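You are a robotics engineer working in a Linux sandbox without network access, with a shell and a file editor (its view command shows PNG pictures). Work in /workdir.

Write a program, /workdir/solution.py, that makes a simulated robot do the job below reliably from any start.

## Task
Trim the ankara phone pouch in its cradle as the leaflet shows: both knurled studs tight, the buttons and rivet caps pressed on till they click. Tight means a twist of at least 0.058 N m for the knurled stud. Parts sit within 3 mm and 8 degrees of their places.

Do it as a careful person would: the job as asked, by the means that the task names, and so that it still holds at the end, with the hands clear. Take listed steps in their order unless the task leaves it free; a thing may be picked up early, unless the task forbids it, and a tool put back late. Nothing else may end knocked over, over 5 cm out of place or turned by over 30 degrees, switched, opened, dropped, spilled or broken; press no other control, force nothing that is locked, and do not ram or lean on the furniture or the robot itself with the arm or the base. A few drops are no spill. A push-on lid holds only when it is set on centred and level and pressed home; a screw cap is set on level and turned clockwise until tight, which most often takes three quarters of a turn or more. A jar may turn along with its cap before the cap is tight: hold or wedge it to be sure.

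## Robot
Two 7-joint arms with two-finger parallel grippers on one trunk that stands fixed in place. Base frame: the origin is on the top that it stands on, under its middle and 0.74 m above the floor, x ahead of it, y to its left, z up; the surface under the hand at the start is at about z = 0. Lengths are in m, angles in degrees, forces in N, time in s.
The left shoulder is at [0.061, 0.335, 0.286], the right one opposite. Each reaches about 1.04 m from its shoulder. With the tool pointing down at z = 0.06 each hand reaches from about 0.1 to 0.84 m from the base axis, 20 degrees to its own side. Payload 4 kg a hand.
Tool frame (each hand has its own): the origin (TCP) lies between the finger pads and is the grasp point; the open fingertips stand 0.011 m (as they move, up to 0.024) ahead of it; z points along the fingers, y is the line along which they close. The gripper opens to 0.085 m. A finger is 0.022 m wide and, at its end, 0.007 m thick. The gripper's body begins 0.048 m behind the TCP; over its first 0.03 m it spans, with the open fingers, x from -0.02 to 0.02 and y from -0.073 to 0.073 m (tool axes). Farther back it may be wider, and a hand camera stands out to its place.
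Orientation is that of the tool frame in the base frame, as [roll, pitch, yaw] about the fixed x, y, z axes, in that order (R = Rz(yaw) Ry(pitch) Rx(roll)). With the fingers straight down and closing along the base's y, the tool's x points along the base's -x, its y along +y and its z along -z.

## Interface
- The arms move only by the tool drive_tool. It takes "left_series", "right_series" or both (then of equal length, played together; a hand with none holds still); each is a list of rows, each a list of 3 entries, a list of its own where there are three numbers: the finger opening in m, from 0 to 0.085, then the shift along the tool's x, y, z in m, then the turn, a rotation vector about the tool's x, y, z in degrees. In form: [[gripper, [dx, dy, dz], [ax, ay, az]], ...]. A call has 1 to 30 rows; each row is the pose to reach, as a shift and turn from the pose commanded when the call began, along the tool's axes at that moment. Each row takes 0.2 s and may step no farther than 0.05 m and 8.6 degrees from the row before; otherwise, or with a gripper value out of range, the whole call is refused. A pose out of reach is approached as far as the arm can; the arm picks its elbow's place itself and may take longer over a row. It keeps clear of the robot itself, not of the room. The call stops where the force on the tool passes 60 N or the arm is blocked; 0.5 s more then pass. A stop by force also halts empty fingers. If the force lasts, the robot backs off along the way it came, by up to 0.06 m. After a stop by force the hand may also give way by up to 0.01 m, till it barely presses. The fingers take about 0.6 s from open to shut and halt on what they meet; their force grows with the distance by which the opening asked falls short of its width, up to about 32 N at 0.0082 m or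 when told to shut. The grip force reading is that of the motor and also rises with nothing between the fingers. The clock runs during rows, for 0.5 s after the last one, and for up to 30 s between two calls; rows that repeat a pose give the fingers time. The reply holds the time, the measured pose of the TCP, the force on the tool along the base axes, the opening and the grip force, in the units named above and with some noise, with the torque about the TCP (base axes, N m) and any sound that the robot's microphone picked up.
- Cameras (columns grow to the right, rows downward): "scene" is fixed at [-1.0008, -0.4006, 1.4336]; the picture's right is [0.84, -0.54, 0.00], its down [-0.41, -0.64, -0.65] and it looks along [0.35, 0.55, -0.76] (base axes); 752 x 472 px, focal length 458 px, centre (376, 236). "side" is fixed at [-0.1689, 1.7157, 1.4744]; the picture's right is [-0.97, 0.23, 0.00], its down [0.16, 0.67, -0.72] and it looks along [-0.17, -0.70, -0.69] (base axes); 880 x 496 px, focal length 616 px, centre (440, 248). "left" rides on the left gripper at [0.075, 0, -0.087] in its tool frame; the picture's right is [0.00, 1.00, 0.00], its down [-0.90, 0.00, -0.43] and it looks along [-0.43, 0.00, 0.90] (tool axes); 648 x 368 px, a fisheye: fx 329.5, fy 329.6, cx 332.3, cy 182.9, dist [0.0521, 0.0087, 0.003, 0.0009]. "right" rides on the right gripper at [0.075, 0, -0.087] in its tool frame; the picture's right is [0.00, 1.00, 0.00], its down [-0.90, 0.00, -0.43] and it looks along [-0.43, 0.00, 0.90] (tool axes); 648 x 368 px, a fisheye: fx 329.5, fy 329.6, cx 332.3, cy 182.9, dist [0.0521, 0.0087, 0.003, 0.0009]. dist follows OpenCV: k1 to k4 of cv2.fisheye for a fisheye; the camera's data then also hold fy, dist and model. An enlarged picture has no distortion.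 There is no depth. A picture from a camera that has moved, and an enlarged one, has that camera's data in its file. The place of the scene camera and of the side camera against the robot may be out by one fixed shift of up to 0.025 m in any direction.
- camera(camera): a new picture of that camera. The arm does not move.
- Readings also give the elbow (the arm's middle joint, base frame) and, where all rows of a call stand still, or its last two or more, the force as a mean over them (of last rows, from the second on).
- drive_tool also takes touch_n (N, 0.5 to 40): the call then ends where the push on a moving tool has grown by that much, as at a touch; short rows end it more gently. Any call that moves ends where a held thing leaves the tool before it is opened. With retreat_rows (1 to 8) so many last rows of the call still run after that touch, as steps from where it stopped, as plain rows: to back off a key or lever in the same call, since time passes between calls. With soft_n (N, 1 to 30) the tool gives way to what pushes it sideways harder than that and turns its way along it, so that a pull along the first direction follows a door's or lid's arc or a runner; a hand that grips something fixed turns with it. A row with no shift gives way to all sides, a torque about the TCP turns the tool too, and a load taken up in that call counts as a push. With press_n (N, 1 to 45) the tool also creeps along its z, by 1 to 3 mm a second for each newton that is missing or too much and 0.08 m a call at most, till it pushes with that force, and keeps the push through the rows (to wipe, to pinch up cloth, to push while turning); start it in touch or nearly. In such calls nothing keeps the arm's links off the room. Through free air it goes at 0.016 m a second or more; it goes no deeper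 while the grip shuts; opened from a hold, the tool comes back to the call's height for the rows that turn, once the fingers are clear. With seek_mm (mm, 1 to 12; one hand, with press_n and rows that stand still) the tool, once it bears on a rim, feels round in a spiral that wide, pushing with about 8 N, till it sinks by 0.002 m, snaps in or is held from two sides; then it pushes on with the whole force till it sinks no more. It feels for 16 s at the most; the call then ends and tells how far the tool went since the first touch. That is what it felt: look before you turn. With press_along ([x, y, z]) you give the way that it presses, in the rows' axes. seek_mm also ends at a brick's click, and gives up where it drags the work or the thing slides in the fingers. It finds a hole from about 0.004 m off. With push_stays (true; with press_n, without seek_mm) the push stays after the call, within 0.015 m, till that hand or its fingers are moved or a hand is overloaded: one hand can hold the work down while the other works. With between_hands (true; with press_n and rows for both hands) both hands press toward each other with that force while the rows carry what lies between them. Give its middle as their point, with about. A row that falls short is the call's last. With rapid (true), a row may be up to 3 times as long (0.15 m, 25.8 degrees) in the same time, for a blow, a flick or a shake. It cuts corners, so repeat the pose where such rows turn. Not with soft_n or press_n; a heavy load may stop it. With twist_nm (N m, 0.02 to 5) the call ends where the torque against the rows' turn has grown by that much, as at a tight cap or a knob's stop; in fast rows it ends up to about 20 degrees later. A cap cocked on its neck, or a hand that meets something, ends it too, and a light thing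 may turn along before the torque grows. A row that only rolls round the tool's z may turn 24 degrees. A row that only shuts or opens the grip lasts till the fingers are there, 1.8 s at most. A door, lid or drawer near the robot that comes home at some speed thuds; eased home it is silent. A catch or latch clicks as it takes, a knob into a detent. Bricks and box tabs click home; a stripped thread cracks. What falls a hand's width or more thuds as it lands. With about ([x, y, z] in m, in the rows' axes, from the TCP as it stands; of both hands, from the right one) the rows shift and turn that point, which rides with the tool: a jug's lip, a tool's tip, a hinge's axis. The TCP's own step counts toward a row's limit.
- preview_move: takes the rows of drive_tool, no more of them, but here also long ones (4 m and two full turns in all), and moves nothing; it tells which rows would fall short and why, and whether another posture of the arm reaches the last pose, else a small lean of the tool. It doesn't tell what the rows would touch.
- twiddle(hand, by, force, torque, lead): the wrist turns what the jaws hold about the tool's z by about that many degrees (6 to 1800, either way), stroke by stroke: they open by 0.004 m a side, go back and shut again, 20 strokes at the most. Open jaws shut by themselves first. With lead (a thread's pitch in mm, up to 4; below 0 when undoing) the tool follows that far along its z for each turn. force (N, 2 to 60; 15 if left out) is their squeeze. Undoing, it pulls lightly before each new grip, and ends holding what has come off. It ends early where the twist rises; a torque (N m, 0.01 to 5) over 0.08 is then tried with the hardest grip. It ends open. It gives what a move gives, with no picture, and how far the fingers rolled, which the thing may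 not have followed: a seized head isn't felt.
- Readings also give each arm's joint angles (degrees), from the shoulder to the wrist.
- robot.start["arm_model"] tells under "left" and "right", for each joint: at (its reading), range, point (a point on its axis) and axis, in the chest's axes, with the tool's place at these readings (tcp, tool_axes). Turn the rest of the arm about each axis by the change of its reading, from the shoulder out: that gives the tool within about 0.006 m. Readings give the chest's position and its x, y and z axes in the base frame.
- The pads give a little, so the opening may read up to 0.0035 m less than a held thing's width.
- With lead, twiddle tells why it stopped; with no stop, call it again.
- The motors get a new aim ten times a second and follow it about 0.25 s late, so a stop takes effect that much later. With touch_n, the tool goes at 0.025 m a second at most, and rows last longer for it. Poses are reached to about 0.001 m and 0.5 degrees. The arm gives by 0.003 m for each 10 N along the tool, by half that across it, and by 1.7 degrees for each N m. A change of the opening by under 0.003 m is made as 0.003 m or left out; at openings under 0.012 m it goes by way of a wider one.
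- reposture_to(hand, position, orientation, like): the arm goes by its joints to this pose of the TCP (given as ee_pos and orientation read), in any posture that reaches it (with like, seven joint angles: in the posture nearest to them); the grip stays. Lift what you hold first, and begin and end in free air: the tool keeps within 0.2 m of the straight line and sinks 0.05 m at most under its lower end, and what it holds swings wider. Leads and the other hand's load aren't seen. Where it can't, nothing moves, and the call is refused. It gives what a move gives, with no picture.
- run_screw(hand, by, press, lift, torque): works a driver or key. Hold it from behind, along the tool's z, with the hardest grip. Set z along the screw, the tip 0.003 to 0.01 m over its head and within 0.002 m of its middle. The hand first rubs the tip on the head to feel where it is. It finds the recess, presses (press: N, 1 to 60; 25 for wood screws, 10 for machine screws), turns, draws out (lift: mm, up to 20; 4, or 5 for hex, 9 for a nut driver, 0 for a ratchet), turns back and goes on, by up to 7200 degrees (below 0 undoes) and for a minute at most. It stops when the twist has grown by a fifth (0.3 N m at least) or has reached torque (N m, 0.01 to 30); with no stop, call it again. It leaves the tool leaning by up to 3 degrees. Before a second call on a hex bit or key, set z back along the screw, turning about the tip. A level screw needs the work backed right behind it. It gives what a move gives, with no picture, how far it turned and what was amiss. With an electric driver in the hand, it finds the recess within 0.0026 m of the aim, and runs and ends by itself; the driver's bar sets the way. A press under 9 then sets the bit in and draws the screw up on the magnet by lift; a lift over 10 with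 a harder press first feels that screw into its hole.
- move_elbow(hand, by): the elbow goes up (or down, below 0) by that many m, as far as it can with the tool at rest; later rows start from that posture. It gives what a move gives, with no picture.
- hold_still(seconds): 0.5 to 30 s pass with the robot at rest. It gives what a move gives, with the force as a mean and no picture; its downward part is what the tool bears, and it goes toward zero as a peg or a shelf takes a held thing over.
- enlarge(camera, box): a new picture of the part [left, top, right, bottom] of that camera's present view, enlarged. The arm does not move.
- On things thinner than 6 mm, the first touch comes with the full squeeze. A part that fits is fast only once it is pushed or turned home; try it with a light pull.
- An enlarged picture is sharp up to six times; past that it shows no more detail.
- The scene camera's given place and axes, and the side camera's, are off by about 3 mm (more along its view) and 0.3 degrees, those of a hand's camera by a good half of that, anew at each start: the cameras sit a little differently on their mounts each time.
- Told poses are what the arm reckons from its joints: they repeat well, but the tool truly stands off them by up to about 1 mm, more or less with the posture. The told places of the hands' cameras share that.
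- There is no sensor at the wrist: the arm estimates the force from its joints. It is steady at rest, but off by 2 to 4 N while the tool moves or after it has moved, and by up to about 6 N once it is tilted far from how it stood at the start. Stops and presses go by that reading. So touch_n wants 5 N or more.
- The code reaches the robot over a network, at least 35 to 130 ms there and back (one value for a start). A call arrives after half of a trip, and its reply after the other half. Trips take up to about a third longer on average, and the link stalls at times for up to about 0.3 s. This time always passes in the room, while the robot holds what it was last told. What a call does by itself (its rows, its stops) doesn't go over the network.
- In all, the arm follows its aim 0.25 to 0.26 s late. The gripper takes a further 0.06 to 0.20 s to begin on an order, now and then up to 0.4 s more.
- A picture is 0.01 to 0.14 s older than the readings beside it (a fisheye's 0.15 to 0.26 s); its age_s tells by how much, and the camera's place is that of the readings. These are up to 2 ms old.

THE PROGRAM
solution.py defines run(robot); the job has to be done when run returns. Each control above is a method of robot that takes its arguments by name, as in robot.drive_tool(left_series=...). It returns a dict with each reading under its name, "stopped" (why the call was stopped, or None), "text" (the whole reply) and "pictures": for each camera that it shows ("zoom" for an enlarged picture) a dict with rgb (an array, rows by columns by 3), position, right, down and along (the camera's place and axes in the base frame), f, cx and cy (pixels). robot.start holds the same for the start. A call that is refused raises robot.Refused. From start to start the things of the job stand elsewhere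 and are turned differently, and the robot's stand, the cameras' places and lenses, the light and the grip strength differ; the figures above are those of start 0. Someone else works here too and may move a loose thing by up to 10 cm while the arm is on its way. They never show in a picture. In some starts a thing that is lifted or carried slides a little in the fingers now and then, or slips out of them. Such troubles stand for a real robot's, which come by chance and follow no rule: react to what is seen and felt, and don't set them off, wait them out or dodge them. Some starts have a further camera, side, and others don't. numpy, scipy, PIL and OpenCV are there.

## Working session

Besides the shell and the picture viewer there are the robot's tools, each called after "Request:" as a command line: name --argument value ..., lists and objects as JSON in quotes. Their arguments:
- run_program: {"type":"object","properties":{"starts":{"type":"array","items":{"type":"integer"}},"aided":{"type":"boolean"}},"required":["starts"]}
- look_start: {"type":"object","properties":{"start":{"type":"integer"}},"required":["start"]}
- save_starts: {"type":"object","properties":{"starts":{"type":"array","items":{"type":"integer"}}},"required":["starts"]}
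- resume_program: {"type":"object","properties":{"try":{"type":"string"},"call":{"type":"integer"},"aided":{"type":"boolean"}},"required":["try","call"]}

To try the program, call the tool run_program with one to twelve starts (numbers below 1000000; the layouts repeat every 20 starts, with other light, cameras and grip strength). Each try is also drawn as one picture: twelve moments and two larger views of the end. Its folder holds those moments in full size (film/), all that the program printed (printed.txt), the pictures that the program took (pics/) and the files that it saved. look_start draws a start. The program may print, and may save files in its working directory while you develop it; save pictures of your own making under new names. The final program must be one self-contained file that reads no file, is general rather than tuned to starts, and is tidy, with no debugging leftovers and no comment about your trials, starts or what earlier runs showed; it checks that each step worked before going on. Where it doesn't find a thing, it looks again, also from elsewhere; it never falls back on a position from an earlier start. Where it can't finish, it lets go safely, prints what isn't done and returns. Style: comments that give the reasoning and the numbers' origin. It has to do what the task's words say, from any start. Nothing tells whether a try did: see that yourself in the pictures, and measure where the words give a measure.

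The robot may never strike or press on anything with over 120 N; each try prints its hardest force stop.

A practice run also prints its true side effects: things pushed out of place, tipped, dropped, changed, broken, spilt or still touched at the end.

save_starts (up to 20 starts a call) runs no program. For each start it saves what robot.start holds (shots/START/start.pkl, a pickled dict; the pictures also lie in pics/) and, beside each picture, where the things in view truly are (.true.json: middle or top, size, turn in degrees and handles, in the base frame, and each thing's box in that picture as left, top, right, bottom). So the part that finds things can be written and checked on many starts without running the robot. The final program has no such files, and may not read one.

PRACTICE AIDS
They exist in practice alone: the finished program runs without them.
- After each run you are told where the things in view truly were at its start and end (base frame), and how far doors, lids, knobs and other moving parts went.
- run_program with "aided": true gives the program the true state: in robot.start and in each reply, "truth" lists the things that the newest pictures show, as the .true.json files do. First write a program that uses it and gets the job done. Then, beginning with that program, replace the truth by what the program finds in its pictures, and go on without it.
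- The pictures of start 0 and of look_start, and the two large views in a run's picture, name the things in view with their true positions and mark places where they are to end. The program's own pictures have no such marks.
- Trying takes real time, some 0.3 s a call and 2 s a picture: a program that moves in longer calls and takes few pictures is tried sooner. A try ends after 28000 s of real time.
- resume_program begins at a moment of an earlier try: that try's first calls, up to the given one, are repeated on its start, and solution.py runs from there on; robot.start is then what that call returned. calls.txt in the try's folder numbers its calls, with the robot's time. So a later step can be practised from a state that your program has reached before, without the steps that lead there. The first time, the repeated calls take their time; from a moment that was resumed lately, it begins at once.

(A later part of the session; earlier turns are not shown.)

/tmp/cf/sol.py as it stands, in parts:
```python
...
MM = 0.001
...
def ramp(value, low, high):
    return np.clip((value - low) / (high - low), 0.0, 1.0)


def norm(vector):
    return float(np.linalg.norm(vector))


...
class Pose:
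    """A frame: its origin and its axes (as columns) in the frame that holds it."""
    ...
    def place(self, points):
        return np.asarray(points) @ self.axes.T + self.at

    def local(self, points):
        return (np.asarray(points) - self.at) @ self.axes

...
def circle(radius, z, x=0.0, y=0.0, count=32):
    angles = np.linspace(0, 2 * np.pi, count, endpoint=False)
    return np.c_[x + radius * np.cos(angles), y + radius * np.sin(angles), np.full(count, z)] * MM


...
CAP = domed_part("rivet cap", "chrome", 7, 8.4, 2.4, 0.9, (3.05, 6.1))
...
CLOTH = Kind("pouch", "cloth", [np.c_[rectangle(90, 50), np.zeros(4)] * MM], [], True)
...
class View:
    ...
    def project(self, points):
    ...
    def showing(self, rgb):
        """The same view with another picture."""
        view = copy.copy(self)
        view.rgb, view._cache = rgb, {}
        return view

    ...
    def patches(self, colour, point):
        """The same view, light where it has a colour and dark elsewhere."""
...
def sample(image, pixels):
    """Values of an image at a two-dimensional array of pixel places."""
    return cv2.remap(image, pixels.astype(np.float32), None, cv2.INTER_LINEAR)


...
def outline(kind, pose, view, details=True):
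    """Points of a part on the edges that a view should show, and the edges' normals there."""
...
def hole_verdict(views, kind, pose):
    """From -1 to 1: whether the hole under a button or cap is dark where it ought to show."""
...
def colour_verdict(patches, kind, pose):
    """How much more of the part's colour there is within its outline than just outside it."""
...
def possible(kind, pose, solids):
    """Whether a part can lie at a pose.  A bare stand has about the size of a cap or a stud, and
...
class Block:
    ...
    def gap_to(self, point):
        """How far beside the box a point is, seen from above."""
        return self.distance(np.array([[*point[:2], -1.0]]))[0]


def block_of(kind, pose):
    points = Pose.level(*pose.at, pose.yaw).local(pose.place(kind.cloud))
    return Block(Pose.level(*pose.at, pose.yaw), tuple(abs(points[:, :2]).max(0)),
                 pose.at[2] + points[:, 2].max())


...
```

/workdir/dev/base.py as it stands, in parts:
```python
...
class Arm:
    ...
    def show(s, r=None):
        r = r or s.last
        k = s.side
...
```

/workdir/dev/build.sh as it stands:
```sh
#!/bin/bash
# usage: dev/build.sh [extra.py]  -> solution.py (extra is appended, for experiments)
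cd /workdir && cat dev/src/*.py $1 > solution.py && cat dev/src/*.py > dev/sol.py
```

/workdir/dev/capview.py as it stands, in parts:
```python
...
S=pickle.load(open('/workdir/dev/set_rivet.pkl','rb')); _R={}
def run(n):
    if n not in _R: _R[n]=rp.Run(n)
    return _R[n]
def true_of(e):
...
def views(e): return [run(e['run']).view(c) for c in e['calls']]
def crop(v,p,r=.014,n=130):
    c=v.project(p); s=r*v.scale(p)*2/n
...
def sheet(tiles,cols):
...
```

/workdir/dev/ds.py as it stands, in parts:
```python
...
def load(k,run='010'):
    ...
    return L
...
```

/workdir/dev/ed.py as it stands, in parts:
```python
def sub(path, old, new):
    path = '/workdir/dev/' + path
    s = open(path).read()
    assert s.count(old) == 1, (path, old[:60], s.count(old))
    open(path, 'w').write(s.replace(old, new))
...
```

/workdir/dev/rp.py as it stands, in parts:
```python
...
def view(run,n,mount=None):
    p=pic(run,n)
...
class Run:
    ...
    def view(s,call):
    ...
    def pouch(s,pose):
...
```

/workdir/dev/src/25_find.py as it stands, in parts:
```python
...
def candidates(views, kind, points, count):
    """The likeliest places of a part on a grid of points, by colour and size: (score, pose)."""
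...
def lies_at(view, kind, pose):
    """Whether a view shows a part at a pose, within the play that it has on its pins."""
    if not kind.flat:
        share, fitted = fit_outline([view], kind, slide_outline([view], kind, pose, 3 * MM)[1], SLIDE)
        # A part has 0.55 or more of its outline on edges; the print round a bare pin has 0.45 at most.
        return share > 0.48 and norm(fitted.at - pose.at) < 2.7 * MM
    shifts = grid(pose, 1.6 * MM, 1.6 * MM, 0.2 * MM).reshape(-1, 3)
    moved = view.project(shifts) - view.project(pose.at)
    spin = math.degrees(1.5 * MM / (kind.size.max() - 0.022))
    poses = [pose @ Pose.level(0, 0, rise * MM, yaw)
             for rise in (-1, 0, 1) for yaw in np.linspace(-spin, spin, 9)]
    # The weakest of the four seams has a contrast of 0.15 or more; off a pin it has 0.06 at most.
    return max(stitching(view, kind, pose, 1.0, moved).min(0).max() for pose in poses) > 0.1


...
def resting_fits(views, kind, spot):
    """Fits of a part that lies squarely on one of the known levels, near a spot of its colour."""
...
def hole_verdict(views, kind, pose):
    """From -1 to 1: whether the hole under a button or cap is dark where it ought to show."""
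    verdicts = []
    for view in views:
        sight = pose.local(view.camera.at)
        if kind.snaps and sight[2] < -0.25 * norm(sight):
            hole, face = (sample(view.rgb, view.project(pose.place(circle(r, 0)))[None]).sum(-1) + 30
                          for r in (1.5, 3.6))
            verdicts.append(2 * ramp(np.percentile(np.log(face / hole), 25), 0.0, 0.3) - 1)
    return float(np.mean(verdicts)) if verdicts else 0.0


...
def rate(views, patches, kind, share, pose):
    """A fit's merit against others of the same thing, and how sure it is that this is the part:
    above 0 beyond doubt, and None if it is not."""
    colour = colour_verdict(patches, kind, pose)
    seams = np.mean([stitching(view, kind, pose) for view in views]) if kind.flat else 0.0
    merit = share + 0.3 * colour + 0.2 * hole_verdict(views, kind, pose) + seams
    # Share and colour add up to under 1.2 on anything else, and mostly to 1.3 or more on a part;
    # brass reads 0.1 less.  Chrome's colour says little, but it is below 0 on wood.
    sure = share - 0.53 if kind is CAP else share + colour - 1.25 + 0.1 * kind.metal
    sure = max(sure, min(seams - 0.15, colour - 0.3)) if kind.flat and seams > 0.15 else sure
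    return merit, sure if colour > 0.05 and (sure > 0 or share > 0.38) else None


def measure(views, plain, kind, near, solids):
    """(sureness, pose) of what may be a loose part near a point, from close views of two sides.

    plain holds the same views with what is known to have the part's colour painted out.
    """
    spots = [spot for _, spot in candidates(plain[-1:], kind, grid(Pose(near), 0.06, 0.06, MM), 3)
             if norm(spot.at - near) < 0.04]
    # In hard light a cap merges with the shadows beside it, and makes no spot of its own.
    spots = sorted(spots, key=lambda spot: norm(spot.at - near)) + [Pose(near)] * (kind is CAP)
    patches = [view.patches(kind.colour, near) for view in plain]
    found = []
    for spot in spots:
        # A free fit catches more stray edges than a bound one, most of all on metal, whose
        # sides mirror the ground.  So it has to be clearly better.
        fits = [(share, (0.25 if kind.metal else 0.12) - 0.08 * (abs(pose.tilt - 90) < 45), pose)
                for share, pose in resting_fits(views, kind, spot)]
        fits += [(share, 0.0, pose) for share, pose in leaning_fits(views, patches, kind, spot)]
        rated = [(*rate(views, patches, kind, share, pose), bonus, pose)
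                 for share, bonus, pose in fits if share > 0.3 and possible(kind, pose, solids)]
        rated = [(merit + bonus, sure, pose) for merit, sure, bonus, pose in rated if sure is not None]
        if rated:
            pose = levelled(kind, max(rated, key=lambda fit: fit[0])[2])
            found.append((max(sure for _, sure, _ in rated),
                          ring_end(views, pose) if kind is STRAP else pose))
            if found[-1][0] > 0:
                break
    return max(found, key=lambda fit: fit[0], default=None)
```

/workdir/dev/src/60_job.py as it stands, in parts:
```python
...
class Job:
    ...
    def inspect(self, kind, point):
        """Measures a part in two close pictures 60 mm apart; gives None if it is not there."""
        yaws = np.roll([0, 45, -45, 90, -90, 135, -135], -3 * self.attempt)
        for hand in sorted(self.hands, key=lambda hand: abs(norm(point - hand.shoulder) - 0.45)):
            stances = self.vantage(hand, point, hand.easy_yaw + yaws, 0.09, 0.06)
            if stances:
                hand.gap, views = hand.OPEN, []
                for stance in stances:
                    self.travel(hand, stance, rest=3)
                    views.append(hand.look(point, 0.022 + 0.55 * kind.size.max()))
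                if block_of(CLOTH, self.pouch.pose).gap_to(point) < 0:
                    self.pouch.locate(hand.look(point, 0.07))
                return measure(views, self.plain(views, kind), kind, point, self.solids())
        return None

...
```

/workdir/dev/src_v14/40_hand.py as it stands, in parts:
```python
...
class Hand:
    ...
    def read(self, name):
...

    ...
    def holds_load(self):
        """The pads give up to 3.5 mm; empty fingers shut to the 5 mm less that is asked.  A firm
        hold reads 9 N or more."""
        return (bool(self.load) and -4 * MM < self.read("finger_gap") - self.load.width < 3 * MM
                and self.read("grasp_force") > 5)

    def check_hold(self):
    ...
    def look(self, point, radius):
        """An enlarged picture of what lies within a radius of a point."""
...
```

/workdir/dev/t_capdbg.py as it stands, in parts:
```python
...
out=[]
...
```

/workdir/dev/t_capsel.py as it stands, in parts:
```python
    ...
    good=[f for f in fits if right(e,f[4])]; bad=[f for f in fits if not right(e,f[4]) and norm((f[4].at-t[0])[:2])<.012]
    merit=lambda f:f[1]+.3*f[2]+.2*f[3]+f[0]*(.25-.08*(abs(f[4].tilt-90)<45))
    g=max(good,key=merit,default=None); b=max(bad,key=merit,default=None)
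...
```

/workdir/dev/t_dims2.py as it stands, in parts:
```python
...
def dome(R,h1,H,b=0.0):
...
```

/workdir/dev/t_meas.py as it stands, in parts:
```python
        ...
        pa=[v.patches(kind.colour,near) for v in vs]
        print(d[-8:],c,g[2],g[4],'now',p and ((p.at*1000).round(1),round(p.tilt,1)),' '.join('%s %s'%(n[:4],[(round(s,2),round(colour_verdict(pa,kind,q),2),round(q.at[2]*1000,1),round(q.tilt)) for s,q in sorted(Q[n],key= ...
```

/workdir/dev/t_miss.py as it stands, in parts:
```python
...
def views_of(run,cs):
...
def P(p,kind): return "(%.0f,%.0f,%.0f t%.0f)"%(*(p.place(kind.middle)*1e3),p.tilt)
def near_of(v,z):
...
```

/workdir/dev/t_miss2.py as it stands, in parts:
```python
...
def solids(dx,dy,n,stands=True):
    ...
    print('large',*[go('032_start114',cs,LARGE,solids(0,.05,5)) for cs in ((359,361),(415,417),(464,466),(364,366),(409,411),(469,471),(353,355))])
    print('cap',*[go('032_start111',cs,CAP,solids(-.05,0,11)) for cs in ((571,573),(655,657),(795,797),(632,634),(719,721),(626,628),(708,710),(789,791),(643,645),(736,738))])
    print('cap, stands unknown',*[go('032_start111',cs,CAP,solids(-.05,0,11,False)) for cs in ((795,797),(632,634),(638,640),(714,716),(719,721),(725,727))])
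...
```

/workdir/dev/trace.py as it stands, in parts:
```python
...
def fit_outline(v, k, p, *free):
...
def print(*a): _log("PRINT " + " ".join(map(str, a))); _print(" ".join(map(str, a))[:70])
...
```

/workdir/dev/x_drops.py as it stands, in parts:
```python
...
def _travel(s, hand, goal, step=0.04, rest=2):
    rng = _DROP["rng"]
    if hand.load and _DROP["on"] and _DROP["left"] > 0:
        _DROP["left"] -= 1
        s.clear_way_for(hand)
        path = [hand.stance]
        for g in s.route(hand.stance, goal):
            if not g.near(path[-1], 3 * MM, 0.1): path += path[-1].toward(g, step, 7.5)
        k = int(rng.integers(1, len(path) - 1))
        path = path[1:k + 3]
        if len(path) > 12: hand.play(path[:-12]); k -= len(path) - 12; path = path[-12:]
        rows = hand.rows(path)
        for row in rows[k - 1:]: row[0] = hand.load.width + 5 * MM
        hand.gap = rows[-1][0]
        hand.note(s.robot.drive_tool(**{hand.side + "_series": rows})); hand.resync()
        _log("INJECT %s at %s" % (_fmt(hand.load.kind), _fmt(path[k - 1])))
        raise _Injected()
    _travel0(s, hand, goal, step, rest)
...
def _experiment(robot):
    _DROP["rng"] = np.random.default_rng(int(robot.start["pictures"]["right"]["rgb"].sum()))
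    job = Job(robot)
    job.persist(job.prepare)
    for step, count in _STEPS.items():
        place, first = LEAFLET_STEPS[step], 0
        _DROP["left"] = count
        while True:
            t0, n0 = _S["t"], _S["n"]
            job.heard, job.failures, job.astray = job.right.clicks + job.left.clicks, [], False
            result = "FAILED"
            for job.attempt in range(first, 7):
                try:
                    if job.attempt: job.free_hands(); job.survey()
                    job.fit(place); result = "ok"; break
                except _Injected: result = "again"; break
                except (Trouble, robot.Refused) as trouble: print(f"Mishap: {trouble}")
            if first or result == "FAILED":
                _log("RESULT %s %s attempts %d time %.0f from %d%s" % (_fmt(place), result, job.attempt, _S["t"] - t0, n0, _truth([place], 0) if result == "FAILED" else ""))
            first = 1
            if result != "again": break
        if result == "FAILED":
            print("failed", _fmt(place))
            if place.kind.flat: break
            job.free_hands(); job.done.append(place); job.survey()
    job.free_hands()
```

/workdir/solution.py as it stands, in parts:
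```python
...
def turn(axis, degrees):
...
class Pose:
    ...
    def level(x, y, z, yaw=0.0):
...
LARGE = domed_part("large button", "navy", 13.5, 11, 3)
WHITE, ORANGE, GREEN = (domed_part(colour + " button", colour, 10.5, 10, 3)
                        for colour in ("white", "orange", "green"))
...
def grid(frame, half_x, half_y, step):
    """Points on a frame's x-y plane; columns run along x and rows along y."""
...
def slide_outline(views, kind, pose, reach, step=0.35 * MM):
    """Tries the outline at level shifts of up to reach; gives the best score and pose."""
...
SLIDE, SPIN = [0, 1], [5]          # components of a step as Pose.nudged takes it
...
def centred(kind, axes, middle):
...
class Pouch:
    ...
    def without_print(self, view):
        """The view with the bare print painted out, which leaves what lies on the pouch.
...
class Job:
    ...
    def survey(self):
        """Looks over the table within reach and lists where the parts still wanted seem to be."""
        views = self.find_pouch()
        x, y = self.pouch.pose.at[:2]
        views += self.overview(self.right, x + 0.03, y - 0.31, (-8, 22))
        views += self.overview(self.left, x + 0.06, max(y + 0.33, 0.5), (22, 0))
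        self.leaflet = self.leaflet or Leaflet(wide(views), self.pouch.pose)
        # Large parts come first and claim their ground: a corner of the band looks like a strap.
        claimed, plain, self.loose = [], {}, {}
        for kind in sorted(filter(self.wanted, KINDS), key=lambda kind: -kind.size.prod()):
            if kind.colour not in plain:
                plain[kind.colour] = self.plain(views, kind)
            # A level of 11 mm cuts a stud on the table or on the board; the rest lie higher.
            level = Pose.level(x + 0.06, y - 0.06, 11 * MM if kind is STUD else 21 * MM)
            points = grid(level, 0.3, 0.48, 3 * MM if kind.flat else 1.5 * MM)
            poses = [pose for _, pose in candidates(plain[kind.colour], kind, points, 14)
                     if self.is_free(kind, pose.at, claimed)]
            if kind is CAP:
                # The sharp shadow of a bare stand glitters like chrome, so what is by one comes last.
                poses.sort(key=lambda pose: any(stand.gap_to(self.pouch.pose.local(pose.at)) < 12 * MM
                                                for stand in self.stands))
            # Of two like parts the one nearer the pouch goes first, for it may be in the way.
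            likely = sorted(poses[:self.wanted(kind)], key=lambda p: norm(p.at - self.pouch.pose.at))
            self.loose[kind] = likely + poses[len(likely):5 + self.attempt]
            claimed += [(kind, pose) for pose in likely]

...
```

View /workdir/view/a.png

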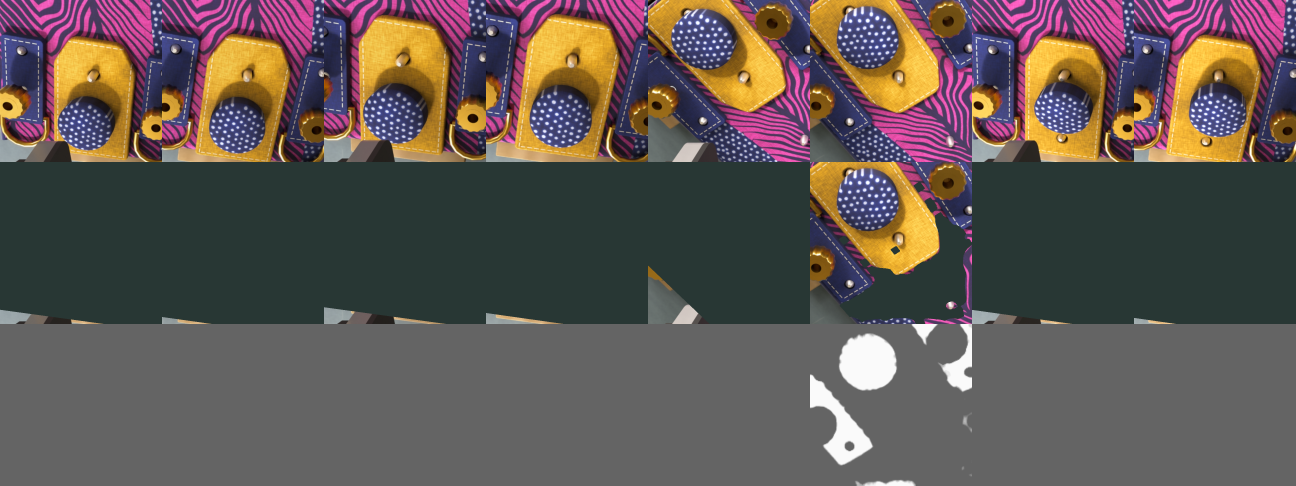

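```bash
cd /workdir && python3 - <<'E'
import sys
sys.path.insert(0,'/workdir/dev')
from ed import sub
sub('src/60_job.py', '''        for hand in sorted(self.hands, key=lambda hand: abs(norm(point - hand.shoulder) - 0.45)):
''', '''        on_pouch = block_of(CLOTH, self.pouch.pose).gap_to(point) < 0
        # A navy part is told from the pouch by the print, which takes a 70 mm radius to recognise.
        radius = max(0.022 + 0.55 * kind.size.max(), 0.07 * (on_pouch and kind.colour == "navy"))
        for hand in sorted(self.hands, key=lambda hand: abs(norm(point - hand.shoulder) - 0.45)):
''')
sub('src/60_job.py', '''                    views.append(hand.look(point, 0.022 + 0.55 * kind.size.max()))
                if block_of(CLOTH, self.pouch.pose).gap_to(point) < 0:
''', '''                    views.append(hand.look(point, radius))
                if on_pouch:
''')
sub('src/40_hand.py', '''        """The pads give up to 3.5 mm; empty fingers shut to the 5 mm less that is asked.  A firm
        hold reads 9 N or more."""
        return (bool(self.load) and -4 * MM < self.read("finger_gap") - self.load.width < 3 * MM
                and self.read("grasp_force") > 5)
''', '''        """The pads give up to 3.5 mm; empty fingers shut to the 5 mm less that is asked, and they
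        stand wider if they have caught a pin as well.  A firm hold reads 9 N or more."""
        if not self.load:
            return False
        excess = (self.read("finger_gap") - self.load.width) / MM
        return -4 < excess < (3 if self.load.kind.flat else 2) and self.read("grasp_force") > 5
''')
sub('src/25_find.py', '''        # A part has 0.55 or more of its outline on edges; the print round a bare pin has 0.45 at most.
        return share > 0.48 and''', '''        # A part has 0.55 or more of its outline on edges, and the print round a bare pin under 0.5.
        return share > 0.5 and''')
E
sleep 420; cat /tmp/cf/log; ls -la dev/f_sky2.pkl
```

```text
ls: cannot access 'dev/f_sky2.pkl': No such file or directory
```

```bash
cd /workdir && for i in $(seq 110); do [ -f dev/f_sky2.pkl ] && break; sleep 5; done; sleep 2; python3 - <<'E'
import pickle
a=pickle.load(open('dev/f_sky.pkl','rb')); a.update(pickle.load(open('dev/f_sky2.pkl','rb'))); pickle.dump(a,open('dev/f_all.pkl','wb'))
E
python3 dev/t_capsel.py dev/f_all.pkl; sed 's/\.25-\.08\*/.25-.0*/' dev/t_capsel.py > dev/t_capsel2.py; echo no handicap; python3 dev/t_capsel2.py dev/f_all.pkl; python3 dev/t_capdbg.py dev/f_sky2.pkl | tail -1
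```

```text
neg 136 0.83(74) 0.71(347) 0.71(264) 0.59(81) 0.49(102) 0.47(281) 0.46(132) 0.44(98) 0.44(174) 0.43(150) 0.43(209) 0.43(137)
(13, 0) 65 share pct [0.46 0.61 0.66 0.69] margin pct [-0.01  0.2   0.26  0.32] BAD 225:s0.46 m-0.01 t90
(13, 180) 24 share pct [0.58 0.67 0.69 0.73] margin pct [0.05 0.17 0.2  0.29] BAD 
(16, 90) 18 share pct [0.47 0.51 0.56 0.6 ] margin pct [-0.    0.02  0.05  0.1 ] BAD 253:s0.57 m0.01 t0 171:s0.51 m-0.00 t0 262:s0.59 m0.02 t0
(21, 0) 28 share pct [0.6  0.61 0.63 0.67] margin pct [0.19 0.23 0.28 0.3 ] BAD 
(24, 0) 1 share pct [0.77 0.77 0.77 0.77] margin pct [0.22 0.22 0.22 0.22] BAD 
(35, 0) 6 share pct [0.   0.33 0.66 0.67] margin pct [0.   0.1  0.22 0.3 ] BAD 83:s0.00 m0.00 t-1
(35, 180) 1 share pct [0.67 0.67 0.67 0.67] margin pct [0.3 0.3 0.3 0.3] BAD 
(42, 0) 1 share pct [0.3 0.3 0.3 0.3] margin pct [-0.15 -0.15 -0.15 -0.15] BAD 343:s0.30 m-0.15 t90
no handicap
neg 136 0.83(74) 0.71(347) 0.71(264) 0.59(81) 0.49(102) 0.47(281) 0.46(132) 0.44(98) 0.44(174) 0.43(150) 0.43(209) 0.43(137)
(13, 0) 65 share pct [0.46 0.61 0.66 0.69] margin pct [-0.09  0.14  0.2   0.26] BAD 225:s0.46 m-0.09 t90
(13, 180) 24 share pct [0.58 0.67 0.69 0.73] margin pct [0.05 0.17 0.2  0.29] BAD 
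(16, 90) 18 share pct [0.47 0.51 0.56 0.6 ] margin pct [0.08 0.1  0.12 0.18] BAD 
(21, 0) 28 share pct [0.6  0.61 0.63 0.67] margin pct [0.13 0.17 0.2  0.22] BAD 
(24, 0) 1 share pct [0.77 0.77 0.77 0.77] margin pct [0.22 0.22 0.22 0.22] BAD 
(35, 0) 6 share pct [0.   0.33 0.66 0.67] margin pct [0.   0.06 0.15 0.23] BAD 83:s0.00 m0.00 t-1
(35, 180) 1 share pct [0.67 0.67 0.67 0.67] margin pct [0.3 0.3 0.3 0.3] BAD 
(42, 0) 1 share pct [0.3 0.3 0.3 0.3] margin pct [-0.23 -0.23 -0.23 -0.23] BAD 343:s0.30 m-0.23 t90
neg 62 s0.38 c-0.12 | 74 s0.83 c0.82 | 81 s0.59 c0.72 | 88 s0.37 c0.13 | 98 s0.44 c0.27 | 102 s0.49 c-0.09 | 104 s0.39 c-0.21 | 114 s0.40 c-0.50 | 119 s0.42 c-0.06 | 125 s0.38 c-0.06 | 133 s0.46 c-0.35 | 135 s0.39 c-0.10 | 137 s0.43 c-0.10 | 174 s0.44 c-0.06 | 176 s0.38 c0.18 | 179 s0.40 c-0.04 | 183 s0.42 c0.47 | 189 s0.37 c-0.29 | 192 s0.39 c0.23 | 194 s0.37 c-0.05 | 196 s0.39 c-0.21 | 204 s0.39 c-0.06 | 209 s0.43 c0.32 | 233 s0.38 c-0.03 | 235 s0.42 c0.28 | 237 s0.39 c-0.05 | 240 s0.41 c-0.05 | 245 s0.42 c0.09 | 264 s0.71 c0.58 | 276 s0.40 c0.16 | 304 s0.41 c0.14 | 323 s0.37 c0.15 | 347 s0.71 c0.79
```

```bash
cd /workdir && cat > dev/t_capshow.py <<'E'
import sys,pickle; sys.path.insert(0,'/workdir/dev')
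from capview import *
F=pickle.load(open('/workdir/dev/f_all.pkl','rb')); tiles=[]
for i in map(int,sys.argv[1:]):
    e=S[i]; f=max([f for s in F[i] for f in s if f[2]>-.1],key=lambda f:f[1],default=None); p=Pose(f[4],f[5]) if f else Pose(e['near']); ims=[]
    for v in views(e):
        rgb=v.rgb.copy()
        if f:
            for q in v.project(p.place(outline(CAP,p,v)[0]))[::2]: cv2.circle(rgb,tuple(np.round(q).astype(int)),2,(255,0,0),-1)
        ims.append(crop(v.showing(rgb),p.place(CAP.middle),.022,130))
    im=np.hstack(ims); cv2.putText(im,'%d s%.2f t%.0f'%(i,f[1] if f else 0,p.tilt),(2,12),0,.4,(255,255,0),1); tiles.append(im)
    print(i,e['run'],e['calls'],e['step'],np.round(e['near']*1e3),np.round(p.place(CAP.middle)*1e3),[(np.round(t[0]*1e3),t[2]) for t in e['truth']])
sheet(tiles,5)
E
python3 dev/t_capshow.py 74 347 264 81 102 281 132 98 225 83 | sed 's/array//g'
```

```text
74 026_start25 [1663, 1665] rivet-34 [269. 259.  35.] [293. 259.  35.] [(([337., 259.,  35.]), 0.0), (([295., 257.,  35.]), 0.0)]
347 034_start52 [1851, 1853] rivet-34 [268. 202.  39.] [292. 208.  41.] [(([335., 207.,  37.]), 6.0), (([293., 208.,  42.]), 6.0)]
264 034_start36 [1134, 1136] rivet34 [338. 206.  35.] [348. 176.  32.] [(([407., 415.,  21.]), 0.0), (([348., 175.,  31.]), 0.0)]
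81 026_start28 [1530, 1532] rivet34 [338. 309.  35.] [340. 280.  34.] [(([407., 515.,  21.]), 0.0), (([341., 281.,  34.]), 32.0)]
102 034_start20 [1204, 1206] rivet-34 [264.  52.  21.] [267.  69.  34.] [(([407., 415.,  21.]), 0.0), (([337., 207.,  35.]), 0.0)]
281 034_start37 [1382, 1384] rivet34 [338. 258.  36.] [347. 299.  13.] [(([346., 300.,  13.]), 0.0), (([349., 414.,  13.]), 0.0)]
132 034_start20 [1583, 1585] rivet-34 [260.  56.  21.] [267.  62.  34.] [(([407., 415.,  21.]), 0.0), (([337., 207.,  35.]), 0.0)]
98 034_start20 [1144, 1146] rivet-34 [354.  62.  21.] [367.  90.  16.] [(([407., 415.,  21.]), 0.0), (([337., 207.,  35.]), 0.0)]
225 034_start34 [2234, 2236] rivet-34 [414. 261.  28.] [411. 261.  24.] [(([413., 261.,  13.]), 0.0), (([413., 260.,  24.]), 90.0)]
83 026_start28 [1593, 1595] rivet-34 [349. 297.  21.] [359. 299.  38.] [(([407., 515.,  21.]), 0.0), (([338., 308.,  35.]), 0.0)]
```

View /workdir/view/a.png

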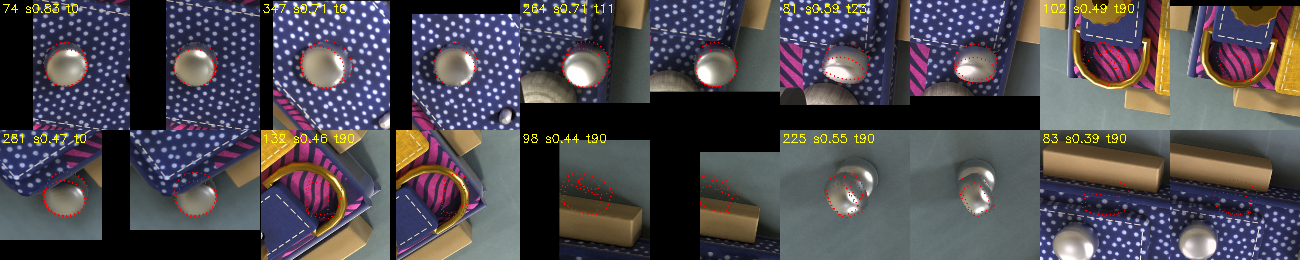

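```bash
cd /workdir && python3 - <<'E'
import sys
sys.path.insert(0,'/workdir/dev')
from ed import sub
sub('src/25_find.py', '''    # Share and colour add up to under 1.2 on anything else, and mostly to 1.3 or more on a part;
    # brass reads 0.1 less.  Chrome's colour says little, but it is below 0 on wood.
    sure = share - 0.53 if kind is CAP else share + colour - 1.25 + 0.1 * kind.metal
''', '''    if kind is CAP:
        # Chrome's colour may read as little as 0, but wood and brass read less.  A cap mostly has
        # 0.55 or more of its outline on edges, and anything else under 0.45.
        return merit, share - 0.52 if colour > -0.04 and share > 0.45 else None
    # Share and colour add up to under 1.2 on anything else, and mostly to 1.3 or more on a part;
    # brass reads 0.1 less.
    sure = share + colour - 1.25 + 0.1 * kind.metal
''')
sub('src/25_find.py', '''        # sides mirror the ground.  So it has to be clearly better.
        fits = [(share, (0.25 if kind.metal else 0.12) - 0.08 * (abs(pose.tilt - 90) < 45), pose)
                for share, pose in resting_fits(views, kind, spot)]
''', '''        # sides mirror the ground.  So it has to be clearly better.  A part on its side is a little
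        # freer than an upright one, unless its skyline binds it.
        lead, less = 0.25 if kind.metal else 0.12, 0.08 * (kind is not CAP)
        fits = [(share, lead - less * (abs(pose.tilt - 90) < 45), pose)
                for share, pose in resting_fits(views, kind, spot)]
''')
s=open('dev/x_drops.py').read()
s=s.replace("k = int(rng.integers(1, len(path) - 1))","k = int(rng.integers(1, max(2, len(path) - 1)))").replace("range(first, 7)","range(first, 8)")
open('dev/x_drops.py','w').write(s)
E
bash dev/build.sh; awk 'length>104' solution.py; rm -rf dev/src_v15; cp -r dev/src dev/src_v15; export OMP_NUM_THREADS=1 OPENBLAS_NUM_THREADS=1; time python3 dev/t_miss2.py; cat > dev/t_large.py <<'E'
import sys; sys.path.insert(0,'/workdir/dev')
from capview import *
R=run('034_start52')
for n in (512,518,609,615,726,732):
    v=R.view(n); p=R.pouch(Pose.level(.3022,.1499,.027,-90)); w=p.without_print(v)
    print(n,[(round(s,2),np.round(q.at*1e3)) for s,q in candidates([w],LARGE,grid(Pose(np.array([.302,.1,.037])),.06,.06,MM),1)])
E
python3 dev/t_large.py
```

```text
large 359:-0.17(306,10,23 t90) 415:-0.34(307,11,19 t100) 464:-0.53(306,8,23 t90) 364:None 409:None 469:None 353:-0.35(332,167,45 t90)
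cap 571:0.12(356,415,21 t0) 655:0.14(278,272,13 t0) 795:None 632:None 719:None 626:None 708:None 789:None 643:None 736:None
cap, stands unknown 795:None 632:None 638:None 714:None 719:None 725:None
stud 236:-0.34(273,72,34 t90) 248:-0.36(274,72,34 t90) 254:-0.26(274,72,34 t90) 265:None
512 [(0.82, array([301.,  87.,  37.]))]
518 [(0.83, array([301.,  88.,  37.]))]
609 [(0.7, array([302.,  87.,  37.]))]
615 [(0.7, array([302.,  87.,  37.]))]
726 [(0.74, array([267., 118.,  37.]))]
732 [(0.74, array([268., 118.,  37.]))]
real	2m24.716s
user	2m25.986s
sys	0m5.235s
```

```bash
cd /workdir && cat > dev/t_655.py <<'E'
import sys; sys.path.insert(0,'/workdir/dev')
from t_miss2 import *
from capview import crop,sheet
vs=views_of('032_start111',(655,657)); near=near_of(vs[-1],.021); so=solids(-.05,0,11); patches=[v.patches('chrome',near) for v in vs]
spots=[s for _,s in candidates(vs[-1:],CAP,grid(Pose(near),.06,.06,MM),3) if norm(s.at-near)<.04]+[Pose(near)]
tiles=[]
for s in spots:
    f=resting_fits(vs,CAP,s); print('spot',np.round(s.at*1e3))
    for tl in (0,90,180):
        g=max([x for x in f if round(x[1].tilt)==tl],key=lambda x:x[0],default=None)
        if g:
            sh,p=g; print(P(p,CAP),'s%.2f c%.2f h%.2f'%(sh,colour_verdict(patches,CAP,p),hole_verdict(vs,CAP,p)),possible(CAP,p,so))
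            for v in vs:
                rgb=v.rgb.copy()
                for q in v.project(p.place(outline(CAP,p,v)[0]))[::3]: cv2.circle(rgb,tuple(np.round(q).astype(int)),1,(255,0,0),-1)
                tiles.append(crop(v.showing(rgb),p.place(CAP.middle),.014,210))
sheet(tiles[:12],6)
E
python3 dev/t_655.py
```

```text
spot [279. 265.  21.]
(278,272,13 t0) s0.53 c0.17 h0.00 True
(269,256,16 t90) s0.39 c0.16 h0.00 True
(279,272,13 t180) s0.45 c0.16 h0.30 True
```

View /workdir/view/a.png

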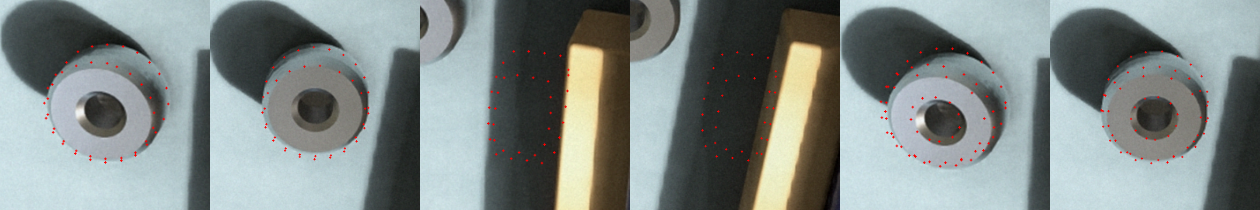

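```bash
cd /workdir && python3 - <<'E'
import sys
sys.path.insert(0,'/workdir/dev')
from ed import sub
sub('src/25_find.py', '''    """From -1 to 1: whether the hole under a button or cap is dark where it ought to show."""
    verdicts = []
    for view in views:
        sight = pose.local(view.camera.at)
        if kind.snaps and sight[2] < -0.25 * norm(sight):
            hole, face = (sample(view.rgb, view.project(pose.place(circle(r, 0)))[None]).sum(-1) + 30
                          for r in (1.5, 3.6))
            verdicts.append(2 * ramp(np.percentile(np.log(face / hole), 25), 0.0, 0.3) - 1)
''', '''    """From -1 to 1: whether a button or cap shows a dark hole underneath, and none in its dome."""
    verdicts = []
    for view in views:
        sight = pose.local(view.camera.at)
        if kind.snaps and abs(sight[2]) > 0.25 * norm(sight):
            end = pose @ Pose(kind.size[2] * Z * (sight[2] > 0))
            hole, face = (sample(view.rgb, view.project(end.place(circle(r, 0)))[None]).sum(-1) + 30
                          for r in (1.5, 3.6))
            dark = ramp(np.percentile(np.log(face / hole), 25), 0.0, 0.3)
            verdicts.append(-dark if sight[2] > 0 else 2 * dark - 1)
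''')
E
bash dev/build.sh; cat > dev/t_rehole.py <<'E'
import sys,pickle; sys.path.insert(0,'/workdir/dev')
from capview import *
F=pickle.load(open('/workdir/dev/f_all.pkl','rb')); H=[]
for i in F:
    t=true_of(S[i])
    if t:
        vs=views(S[i]); F[i]=[[(r,sh,c,hole_verdict(vs,CAP,Pose(a,x)),a,x) for r,sh,c,h,a,x in s] for s in F[i]]
        if t[2]<5: H.append(max([f for s in F[i] for f in s if Pose(f[4],f[5]).tilt<1],key=lambda f:f[1],default=(0,0,0,0))[3])
pickle.dump(F,open('/workdir/dev/f_hole.pkl','wb')); print(np.round(np.percentile(H,[0,2,5,10,50]),2))
E
export OMP_NUM_THREADS=1; python3 dev/t_rehole.py; python3 dev/t_capsel2.py dev/f_hole.pkl | grep -v neg; python3 dev/t_655.py; python3 dev/capset.py large; python3 dev/capset.py white;python3 dev/capset.py green; python3 dev/capset.py orange
```

```text
[-0.22 -0.17 -0.13 -0.11  0.  ]
(13, 0) 65 share pct [0.46 0.61 0.66 0.69] margin pct [-0.09  0.13  0.18  0.25] BAD 225:s0.46 m-0.09 t90
(13, 180) 24 share pct [0.58 0.67 0.69 0.73] margin pct [0.09 0.17 0.27 0.36] BAD 
(16, 90) 18 share pct [0.47 0.51 0.56 0.6 ] margin pct [0.08 0.1  0.12 0.19] BAD 
(21, 0) 28 share pct [0.6  0.61 0.63 0.67] margin pct [0.13 0.17 0.2  0.22] BAD 
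(24, 0) 1 share pct [0.77 0.77 0.77 0.77] margin pct [0.22 0.22 0.22 0.22] BAD 
(35, 0) 6 share pct [0.   0.33 0.66 0.67] margin pct [0.   0.05 0.13 0.23] BAD 83:s0.00 m0.00 t-1
(35, 180) 1 share pct [0.67 0.67 0.67 0.67] margin pct [0.3 0.3 0.3 0.3] BAD 
(42, 0) 1 share pct [0.3 0.3 0.3 0.3] margin pct [-0.23 -0.23 -0.23 -0.23] BAD 343:s0.30 m-0.23 t90
spot [279. 265.  21.]
(278,272,13 t0) s0.53 c0.17 h-0.68 True
(269,256,16 t90) s0.39 c0.16 h0.00 True
(279,272,13 t180) s0.45 c0.16 h0.30 True
110 [((15, 0), 19), ((15, 180), 3), ((20, 30), 4), ((21, 30), 1), ((21, 45), 1), ((22, 45), 1), ((22, 90), 3), ((23, 0), 18), ((23, 45), 1), ((33, 0), 1), ((36, 15), 2), ((37, 0), 5), ((38, 0), 3), ((39, 15), 4), ((40, 15), 1), ((41, 15), 1), ((41, 30), 7), (None, 35)]
68 [((14, 0), 13), ((14, 180), 4), ((18, 30), 1), ((19, 90), 4), ((22, 0), 27), ((32, 0), 3), (None, 16)]
56 [((14, 0), 9), ((14, 180), 1), ((18, 30), 1), ((19, 90), 1), ((22, 0), 28), ((32, 0), 3), ((35, 15), 1), (None, 12)]
48 [((14, 0), 7), ((14, 180), 4), ((19, 90), 2), ((22, 0), 25), ((30, 30), 1), ((32, 0), 1), (None, 8)]
```

```bash
cd /workdir && cat > dev/t_btnhole.py <<'E'
import sys,pickle; sys.path.insert(0,'/workdir/dev')
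from capview import *
for key,kind in (('large',LARGE),('white',WHITE),('orange',ORANGE),('green',GREEN)):
    H={0:[],180:[]}
    for e in pickle.load(open(f'/workdir/dev/set_{key}.pkl','rb')):
        t=true_of(e)
        if t and t[2] in H:
            vs=views(e); p=centred(kind,turn(Y,t[2]),t[0]); p=fit_outline(vs,kind,slide_outline(vs,kind,p,3*MM)[1],SLIDE)[1]
            H[t[2]].append((hole_verdict(vs,kind,p),hole_verdict(vs,kind,centred(kind,turn(Y,180-t[2]),p.place(kind.middle)))))
    print(key,{k:(len(v),np.round(np.min(v,0)[0],2),np.round(np.median(v,0),2),np.round(np.max(v,0)[1],2)) for k,v in H.items() if v})
E
export OMP_NUM_THREADS=1; python3 dev/t_btnhole.py | sed 's/np.float64//g; s/array//g'; rm -rf dev/src_v15; cp -r dev/src dev/src_v15; cat > dev/x_caps.py <<'E'

_STEPS = {0: 0, 1: 0, 2: 0, 3: 0, 4: 0, 5: 2, 6: 0, 7: 1, 8: 0, 9: 0, 10: 3, 11: 3}
E
bash dev/build.sh "dev/trace.py dev/x_drops.py dev/x_caps.py" && python3 -c "import ast;ast.parse(open('solution.py').read())"
```

```text
large {0: (43, (0.0), ([ 0., -1.]), (-1.0)), 180: (3, (1.0), ([ 1., -1.]), (-1.0))}
white {0: (43, (-0.58), ([-0.4, -0.2]), (0.16)), 180: (4, (1.0), ([ 1., -1.]), (-1.0))}
orange {0: (33, (-0.55), ([-0.4 , -0.19]), (0.09)), 180: (4, (0.0), ([ 1., -1.]), (-0.5))}
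green {0: (40, (-0.77), ([-0.68,  0.36]), (0.54)), 180: (1, (1.0), ([ 1., -1.]), (-1.0))}
```

```bash
cd /workdir && python3 - <<'E'
import sys
sys.path.insert(0,'/workdir/dev')
from ed import sub
sub('src/25_find.py', '''    """From -1 to 1: whether a button or cap shows a dark hole underneath, and none in its dome."""
''', '''    """From -1 to 1: whether a button or cap shows a dark hole underneath, and a cap none in its
    dome.  A button's print may be dark in the middle."""
''')
sub('src/25_find.py', '''        if kind.snaps and abs(sight[2]) > 0.25 * norm(sight):
''', '''        if kind.snaps and (abs(sight[2]) if kind is CAP else -sight[2]) > 0.25 * norm(sight):
''')
E
bash dev/build.sh; export OMP_NUM_THREADS=1; python3 dev/t_btnhole.py | sed 's/np.float64//g; s/array//g' | tail -1;  rm -rf dev/src_v15; cp -r dev/src dev/src_v15; bash dev/build.sh "dev/trace.py dev/x_drops.py dev/x_caps.py" && python3 -c "import ast;ast.parse(open('solution.py').read())"
```

```text
green {0: (40, (0.0), ([0.  , 0.36]), (0.54)), 180: (1, (1.0), ([1., 0.]), (0.0))}
```

Request:
run_program --starts '[34,52,31,27]' --aided true

```text
start 34: the program ran to its end; ended at 1455 s after 1136 calls; force stops 0; side effects: none; picture: runs/035_start34/film.png
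truly, at the start (base frame, m): dotted pocket band middle [0.377, 0.39, 0.019], turned -90.0 degrees; yellow closing tab middle [0.287, 0.009, 0.019], turned -90.0 degrees; strap loop middle [0.362, 0.026, 0.019], turned -90.0 degrees; strap loop middle [0.362, -0.069, 0.019], turned -90.0 degrees; knurled stud middle [0.214, 0.247, 0.015], turned -151.0 degrees; knurled stud middle [0.249, -0.097, 0.015], turned -35.0 degrees; rivet cap middle [0.407, 0.465, 0.021], turned -90.0 degrees; rivet cap middle [0.352, 0.465, 0.021], turned -90.0 degrees; large button middle [0.287, -0.065, 0.023], turned -90.0 degrees; green covered button middle [0.272, 0.41, 0.022], turned -90.0 degrees; orange covered button middle [0.272, 0.465, 0.022], turned -90.0 degrees; white covered button middle [0.272, 0.355, 0.022], turned -90.0 degrees; stiffened phone pouch middle [0.302, 0.2, 0.025], turned -90.0 degrees; pouch work board middle [0.342, 0.2, 0.01], turned -90.0 degrees; pouch leaflet middle [0.609, 0.281, 0.133], turned -87.0 degrees; folded green pouch middle [0.26, 0.8, 0.009], turned -86.0 degrees
truly, at the end (base frame, m): dotted pocket band middle [0.303, 0.26, 0.029], turned -90.0 degrees; yellow closing tab middle [0.303, 0.147, 0.029], turned -90.0 degrees; strap loop middle [0.339, 0.144, 0.029], turned -90.0 degrees; strap loop middle [0.268, 0.144, 0.029], turned -91.0 degrees; knurled stud middle [0.338, 0.149, 0.041], turned -159.0 degrees; knurled stud middle [0.268, 0.149, 0.041], turned -35.0 degrees; rivet cap middle [0.269, 0.26, 0.035], turned -160.0 degrees; rivet cap middle [0.337, 0.26, 0.035], turned -169.0 degrees; large button middle [0.303, 0.164, 0.037], turned -92.0 degrees; green covered button middle [0.272, 0.211, 0.032], turned -90.0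 degrees; orange covered button middle [0.303, 0.211, 0.032], turned 26.0 degrees; white covered button middle [0.334, 0.211, 0.032], turned -90.0 degrees; folded green pouch middle [0.26, 0.8, 0.009], turned -86.0 degrees; folded orange pouch middle [0.16, 0.765, 0.009], turned -96.0 degrees; coiled strap middle [0.06, 0.781, 0.009], turned 90.0 degrees

start 52: the program ran to its end; ended at 1491 s after 1177 calls; force stops 0; side effects: none; picture: runs/035_start52/film.png
truly, at the start (base frame, m): dotted pocket band middle [0.377, 0.34, 0.019], turned -90.0 degrees; yellow closing tab middle [0.287, -0.041, 0.019], turned -90.0 degrees; strap loop middle [0.362, -0.024, 0.019], turned -90.0 degrees; strap loop middle [0.362, -0.119, 0.019], turned -90.0 degrees; knurled stud middle [0.491, 0.213, 0.006], turned -5.0 degrees; knurled stud middle [0.164, -0.097, 0.006], turned -80.0 degrees; rivet cap middle [0.407, 0.415, 0.021], turned -90.0 degrees; rivet cap middle [0.352, 0.415, 0.021], turned -90.0 degrees; large button middle [0.287, -0.115, 0.023], turned -90.0 degrees; green covered button middle [0.272, 0.36, 0.022], turned -90.0 degrees; orange covered button middle [0.272, 0.415, 0.022], turned -90.0 degrees; white covered button middle [0.272, 0.305, 0.022], turned -90.0 degrees; stiffened phone pouch middle [0.302, 0.15, 0.025], turned -90.0 degrees; pouch work board middle [0.342, 0.15, 0.01], turned -90.0 degrees; pouch leaflet middle [0.615, 0.16, 0.133], turned -91.0 degrees; folded green pouch middle [0.26, 0.75, 0.009], turned -86.0 degrees
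truly, at the end (base frame, m): dotted pocket band middle [0.303, 0.209, 0.029], turned -90.0 degrees; yellow closing tab middle [0.303, 0.097, 0.029], turned -91.0 degrees; strap loop middle [0.337, 0.095, 0.029], turned -91.0 degrees; strap loop middle [0.268, 0.095, 0.029], turned -91.0 degrees; knurled stud middle [0.338, 0.098, 0.041], turned -80.0 degrees; knurled stud middle [0.268, 0.099, 0.041], turned -81.0 degrees; rivet cap middle [0.27, 0.21, 0.035], turned 91.0 degrees; rivet cap middle [0.338, 0.209, 0.035], turned -89.0 degrees; large button middle [0.303, 0.114, 0.037], turned -101.0 degrees; green covered button middle [0.272, 0.161, 0.032], turned -90.0 degrees; orange covered button middle [0.303, 0.161, 0.032], turned -93.0 degrees; white covered button middle [0.334, 0.16, 0.032], turned -91.0 degrees; folded green pouch middle [0.26, 0.75, 0.009], turned -86.0 degrees; folded orange pouch middle [0.16, 0.715, 0.009], turned -96.0 degrees; coiled strap middle [0.06, 0.731, 0.009], turned 90.0 degrees; pink mailer right lid wing middle [0.283, 0.943, 0.002], turned to 0.0 degrees (shut 90.0, open 0.0)
truly, parts that move: pink mailer right lid wing turns from 90 (shut) to 0 (open) degrees: 0 at the start, 0 to 0 on the way, 0 at the end

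start 31: the program ran to its end; ended at 1724 s after 1237 calls; force stops 0; side effects: none; picture: runs/035_start31/film.png
truly, at the start (base frame, m): dotted pocket band middle [0.327, 0.34, 0.019], turned -90.0 degrees; yellow closing tab middle [0.237, -0.041, 0.019], turned -90.0 degrees; strap loop middle [0.312, -0.024, 0.019], turned -90.0 degrees; strap loop middle [0.312, -0.119, 0.019], turned -90.0 degrees; knurled stud middle [0.445, 0.025, 0.006], turned -28.0 degrees; knurled stud middle [0.11, -0.017, 0.006], turned -147.0 degrees; rivet cap middle [0.357, 0.415, 0.021], turned -90.0 degrees; rivet cap middle [0.302, 0.415, 0.021], turned -90.0 degrees; large button middle [0.237, -0.115, 0.023], turned -90.0 degrees; green covered button middle [0.222, 0.36, 0.022], turned -90.0 degrees; orange covered button middle [0.222, 0.415, 0.022], turned -90.0 degrees; white covered button middle [0.222, 0.305, 0.022], turned -90.0 degrees; pouch leaflet middle [0.565, 0.15, 0.133], turned -90.0 degrees; stiffened phone pouch middle [0.252, 0.15, 0.025], turned -90.0 degrees; pouch work board middle [0.292, 0.15, 0.01], turned -90.0 degrees
truly, at the end (base frame, m): dotted pocket band middle [0.253, 0.21, 0.029], turned -90.0 degrees; yellow closing tab middle [0.253, 0.097, 0.029], turned -91.0 degrees; strap loop middle [0.289, 0.095, 0.029], turned -88.0 degrees; strap loop middle [0.219, 0.094, 0.029], turned -88.0 degrees; knurled stud middle [0.219, 0.099, 0.041], turned -97.0 degrees; knurled stud middle [0.289, 0.099, 0.041], turned -143.0 degrees; rivet cap middle [0.22, 0.21, 0.035], turned -159.0 degrees; rivet cap middle [0.288, 0.21, 0.035], turned -162.0 degrees; large button middle [0.254, 0.114, 0.037], turned 149.0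 degrees; green covered button middle [0.223, 0.161, 0.032], turned -90.0 degrees; orange covered button middle [0.254, 0.161, 0.032], turned 101.0 degrees; white covered button middle [0.285, 0.161, 0.032], turned -90.0 degrees; folded green pouch middle [0.21, 0.75, 0.009], turned -86.0 degrees; folded orange pouch middle [0.11, 0.715, 0.009], turned -96.0 degrees

start 27: the program ran to its end; ended at 1848 s after 1320 calls; force stops 0; side effects: none; picture: runs/035_start27/film.png
truly, at the start (base frame, m): dotted pocket band middle [0.377, 0.44, 0.019], turned -90.0 degrees; yellow closing tab middle [0.287, 0.059, 0.019], turned -90.0 degrees; strap loop middle [0.362, 0.076, 0.019], turned -90.0 degrees; strap loop middle [0.362, -0.019, 0.019], turned -90.0 degrees; knurled stud middle [0.403, -0.117, 0.006], turned -88.0 degrees; knurled stud middle [0.428, 0.113, 0.015], turned 85.0 degrees; rivet cap middle [0.407, 0.515, 0.021], turned -90.0 degrees; rivet cap middle [0.352, 0.515, 0.021], turned -90.0 degrees; large button middle [0.287, -0.015, 0.023], turned -90.0 degrees; green covered button middle [0.272, 0.46, 0.022], turned -90.0 degrees; orange covered button middle [0.272, 0.515, 0.022], turned -90.0 degrees; white covered button middle [0.272, 0.405, 0.022], turned -90.0 degrees; stiffened phone pouch middle [0.302, 0.25, 0.025], turned -90.0 degrees; pouch work board middle [0.342, 0.25, 0.01], turned -90.0 degrees; pouch leaflet middle [0.608, 0.258, 0.133], turned -92.0 degrees
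truly, at the end (base frame, m): dotted pocket band middle [0.303, 0.31, 0.029], turned -90.0 degrees; yellow closing tab middle [0.304, 0.198, 0.029], turned -89.0 degrees; strap loop middle [0.338, 0.195, 0.029], turned -90.0 degrees; strap loop middle [0.268, 0.195, 0.029], turned -90.0 degrees; knurled stud middle [0.268, 0.199, 0.041], turned -88.0 degrees; knurled stud middle [0.338, 0.199, 0.041], turned 84.0 degrees; rivet cap middle [0.27, 0.31, 0.035], turned -106.0 degrees; rivet cap middle [0.338, 0.31, 0.035], turned 169.0 degrees; large button middle [0.303, 0.214, 0.037], turned -87.0 degrees; green covered button middle [0.272, 0.261, 0.032], turned -99.0 degrees; orange covered button middle [0.303, 0.261, 0.032], turned -31.0 degrees; white covered button middle [0.334, 0.261, 0.032], turned -90.0 degrees; folded green pouch middle [0.26, 0.85, 0.009], turned -86.0 degrees; folded orange pouch middle [0.16, 0.815, 0.009], turned -96.0 degrees
```

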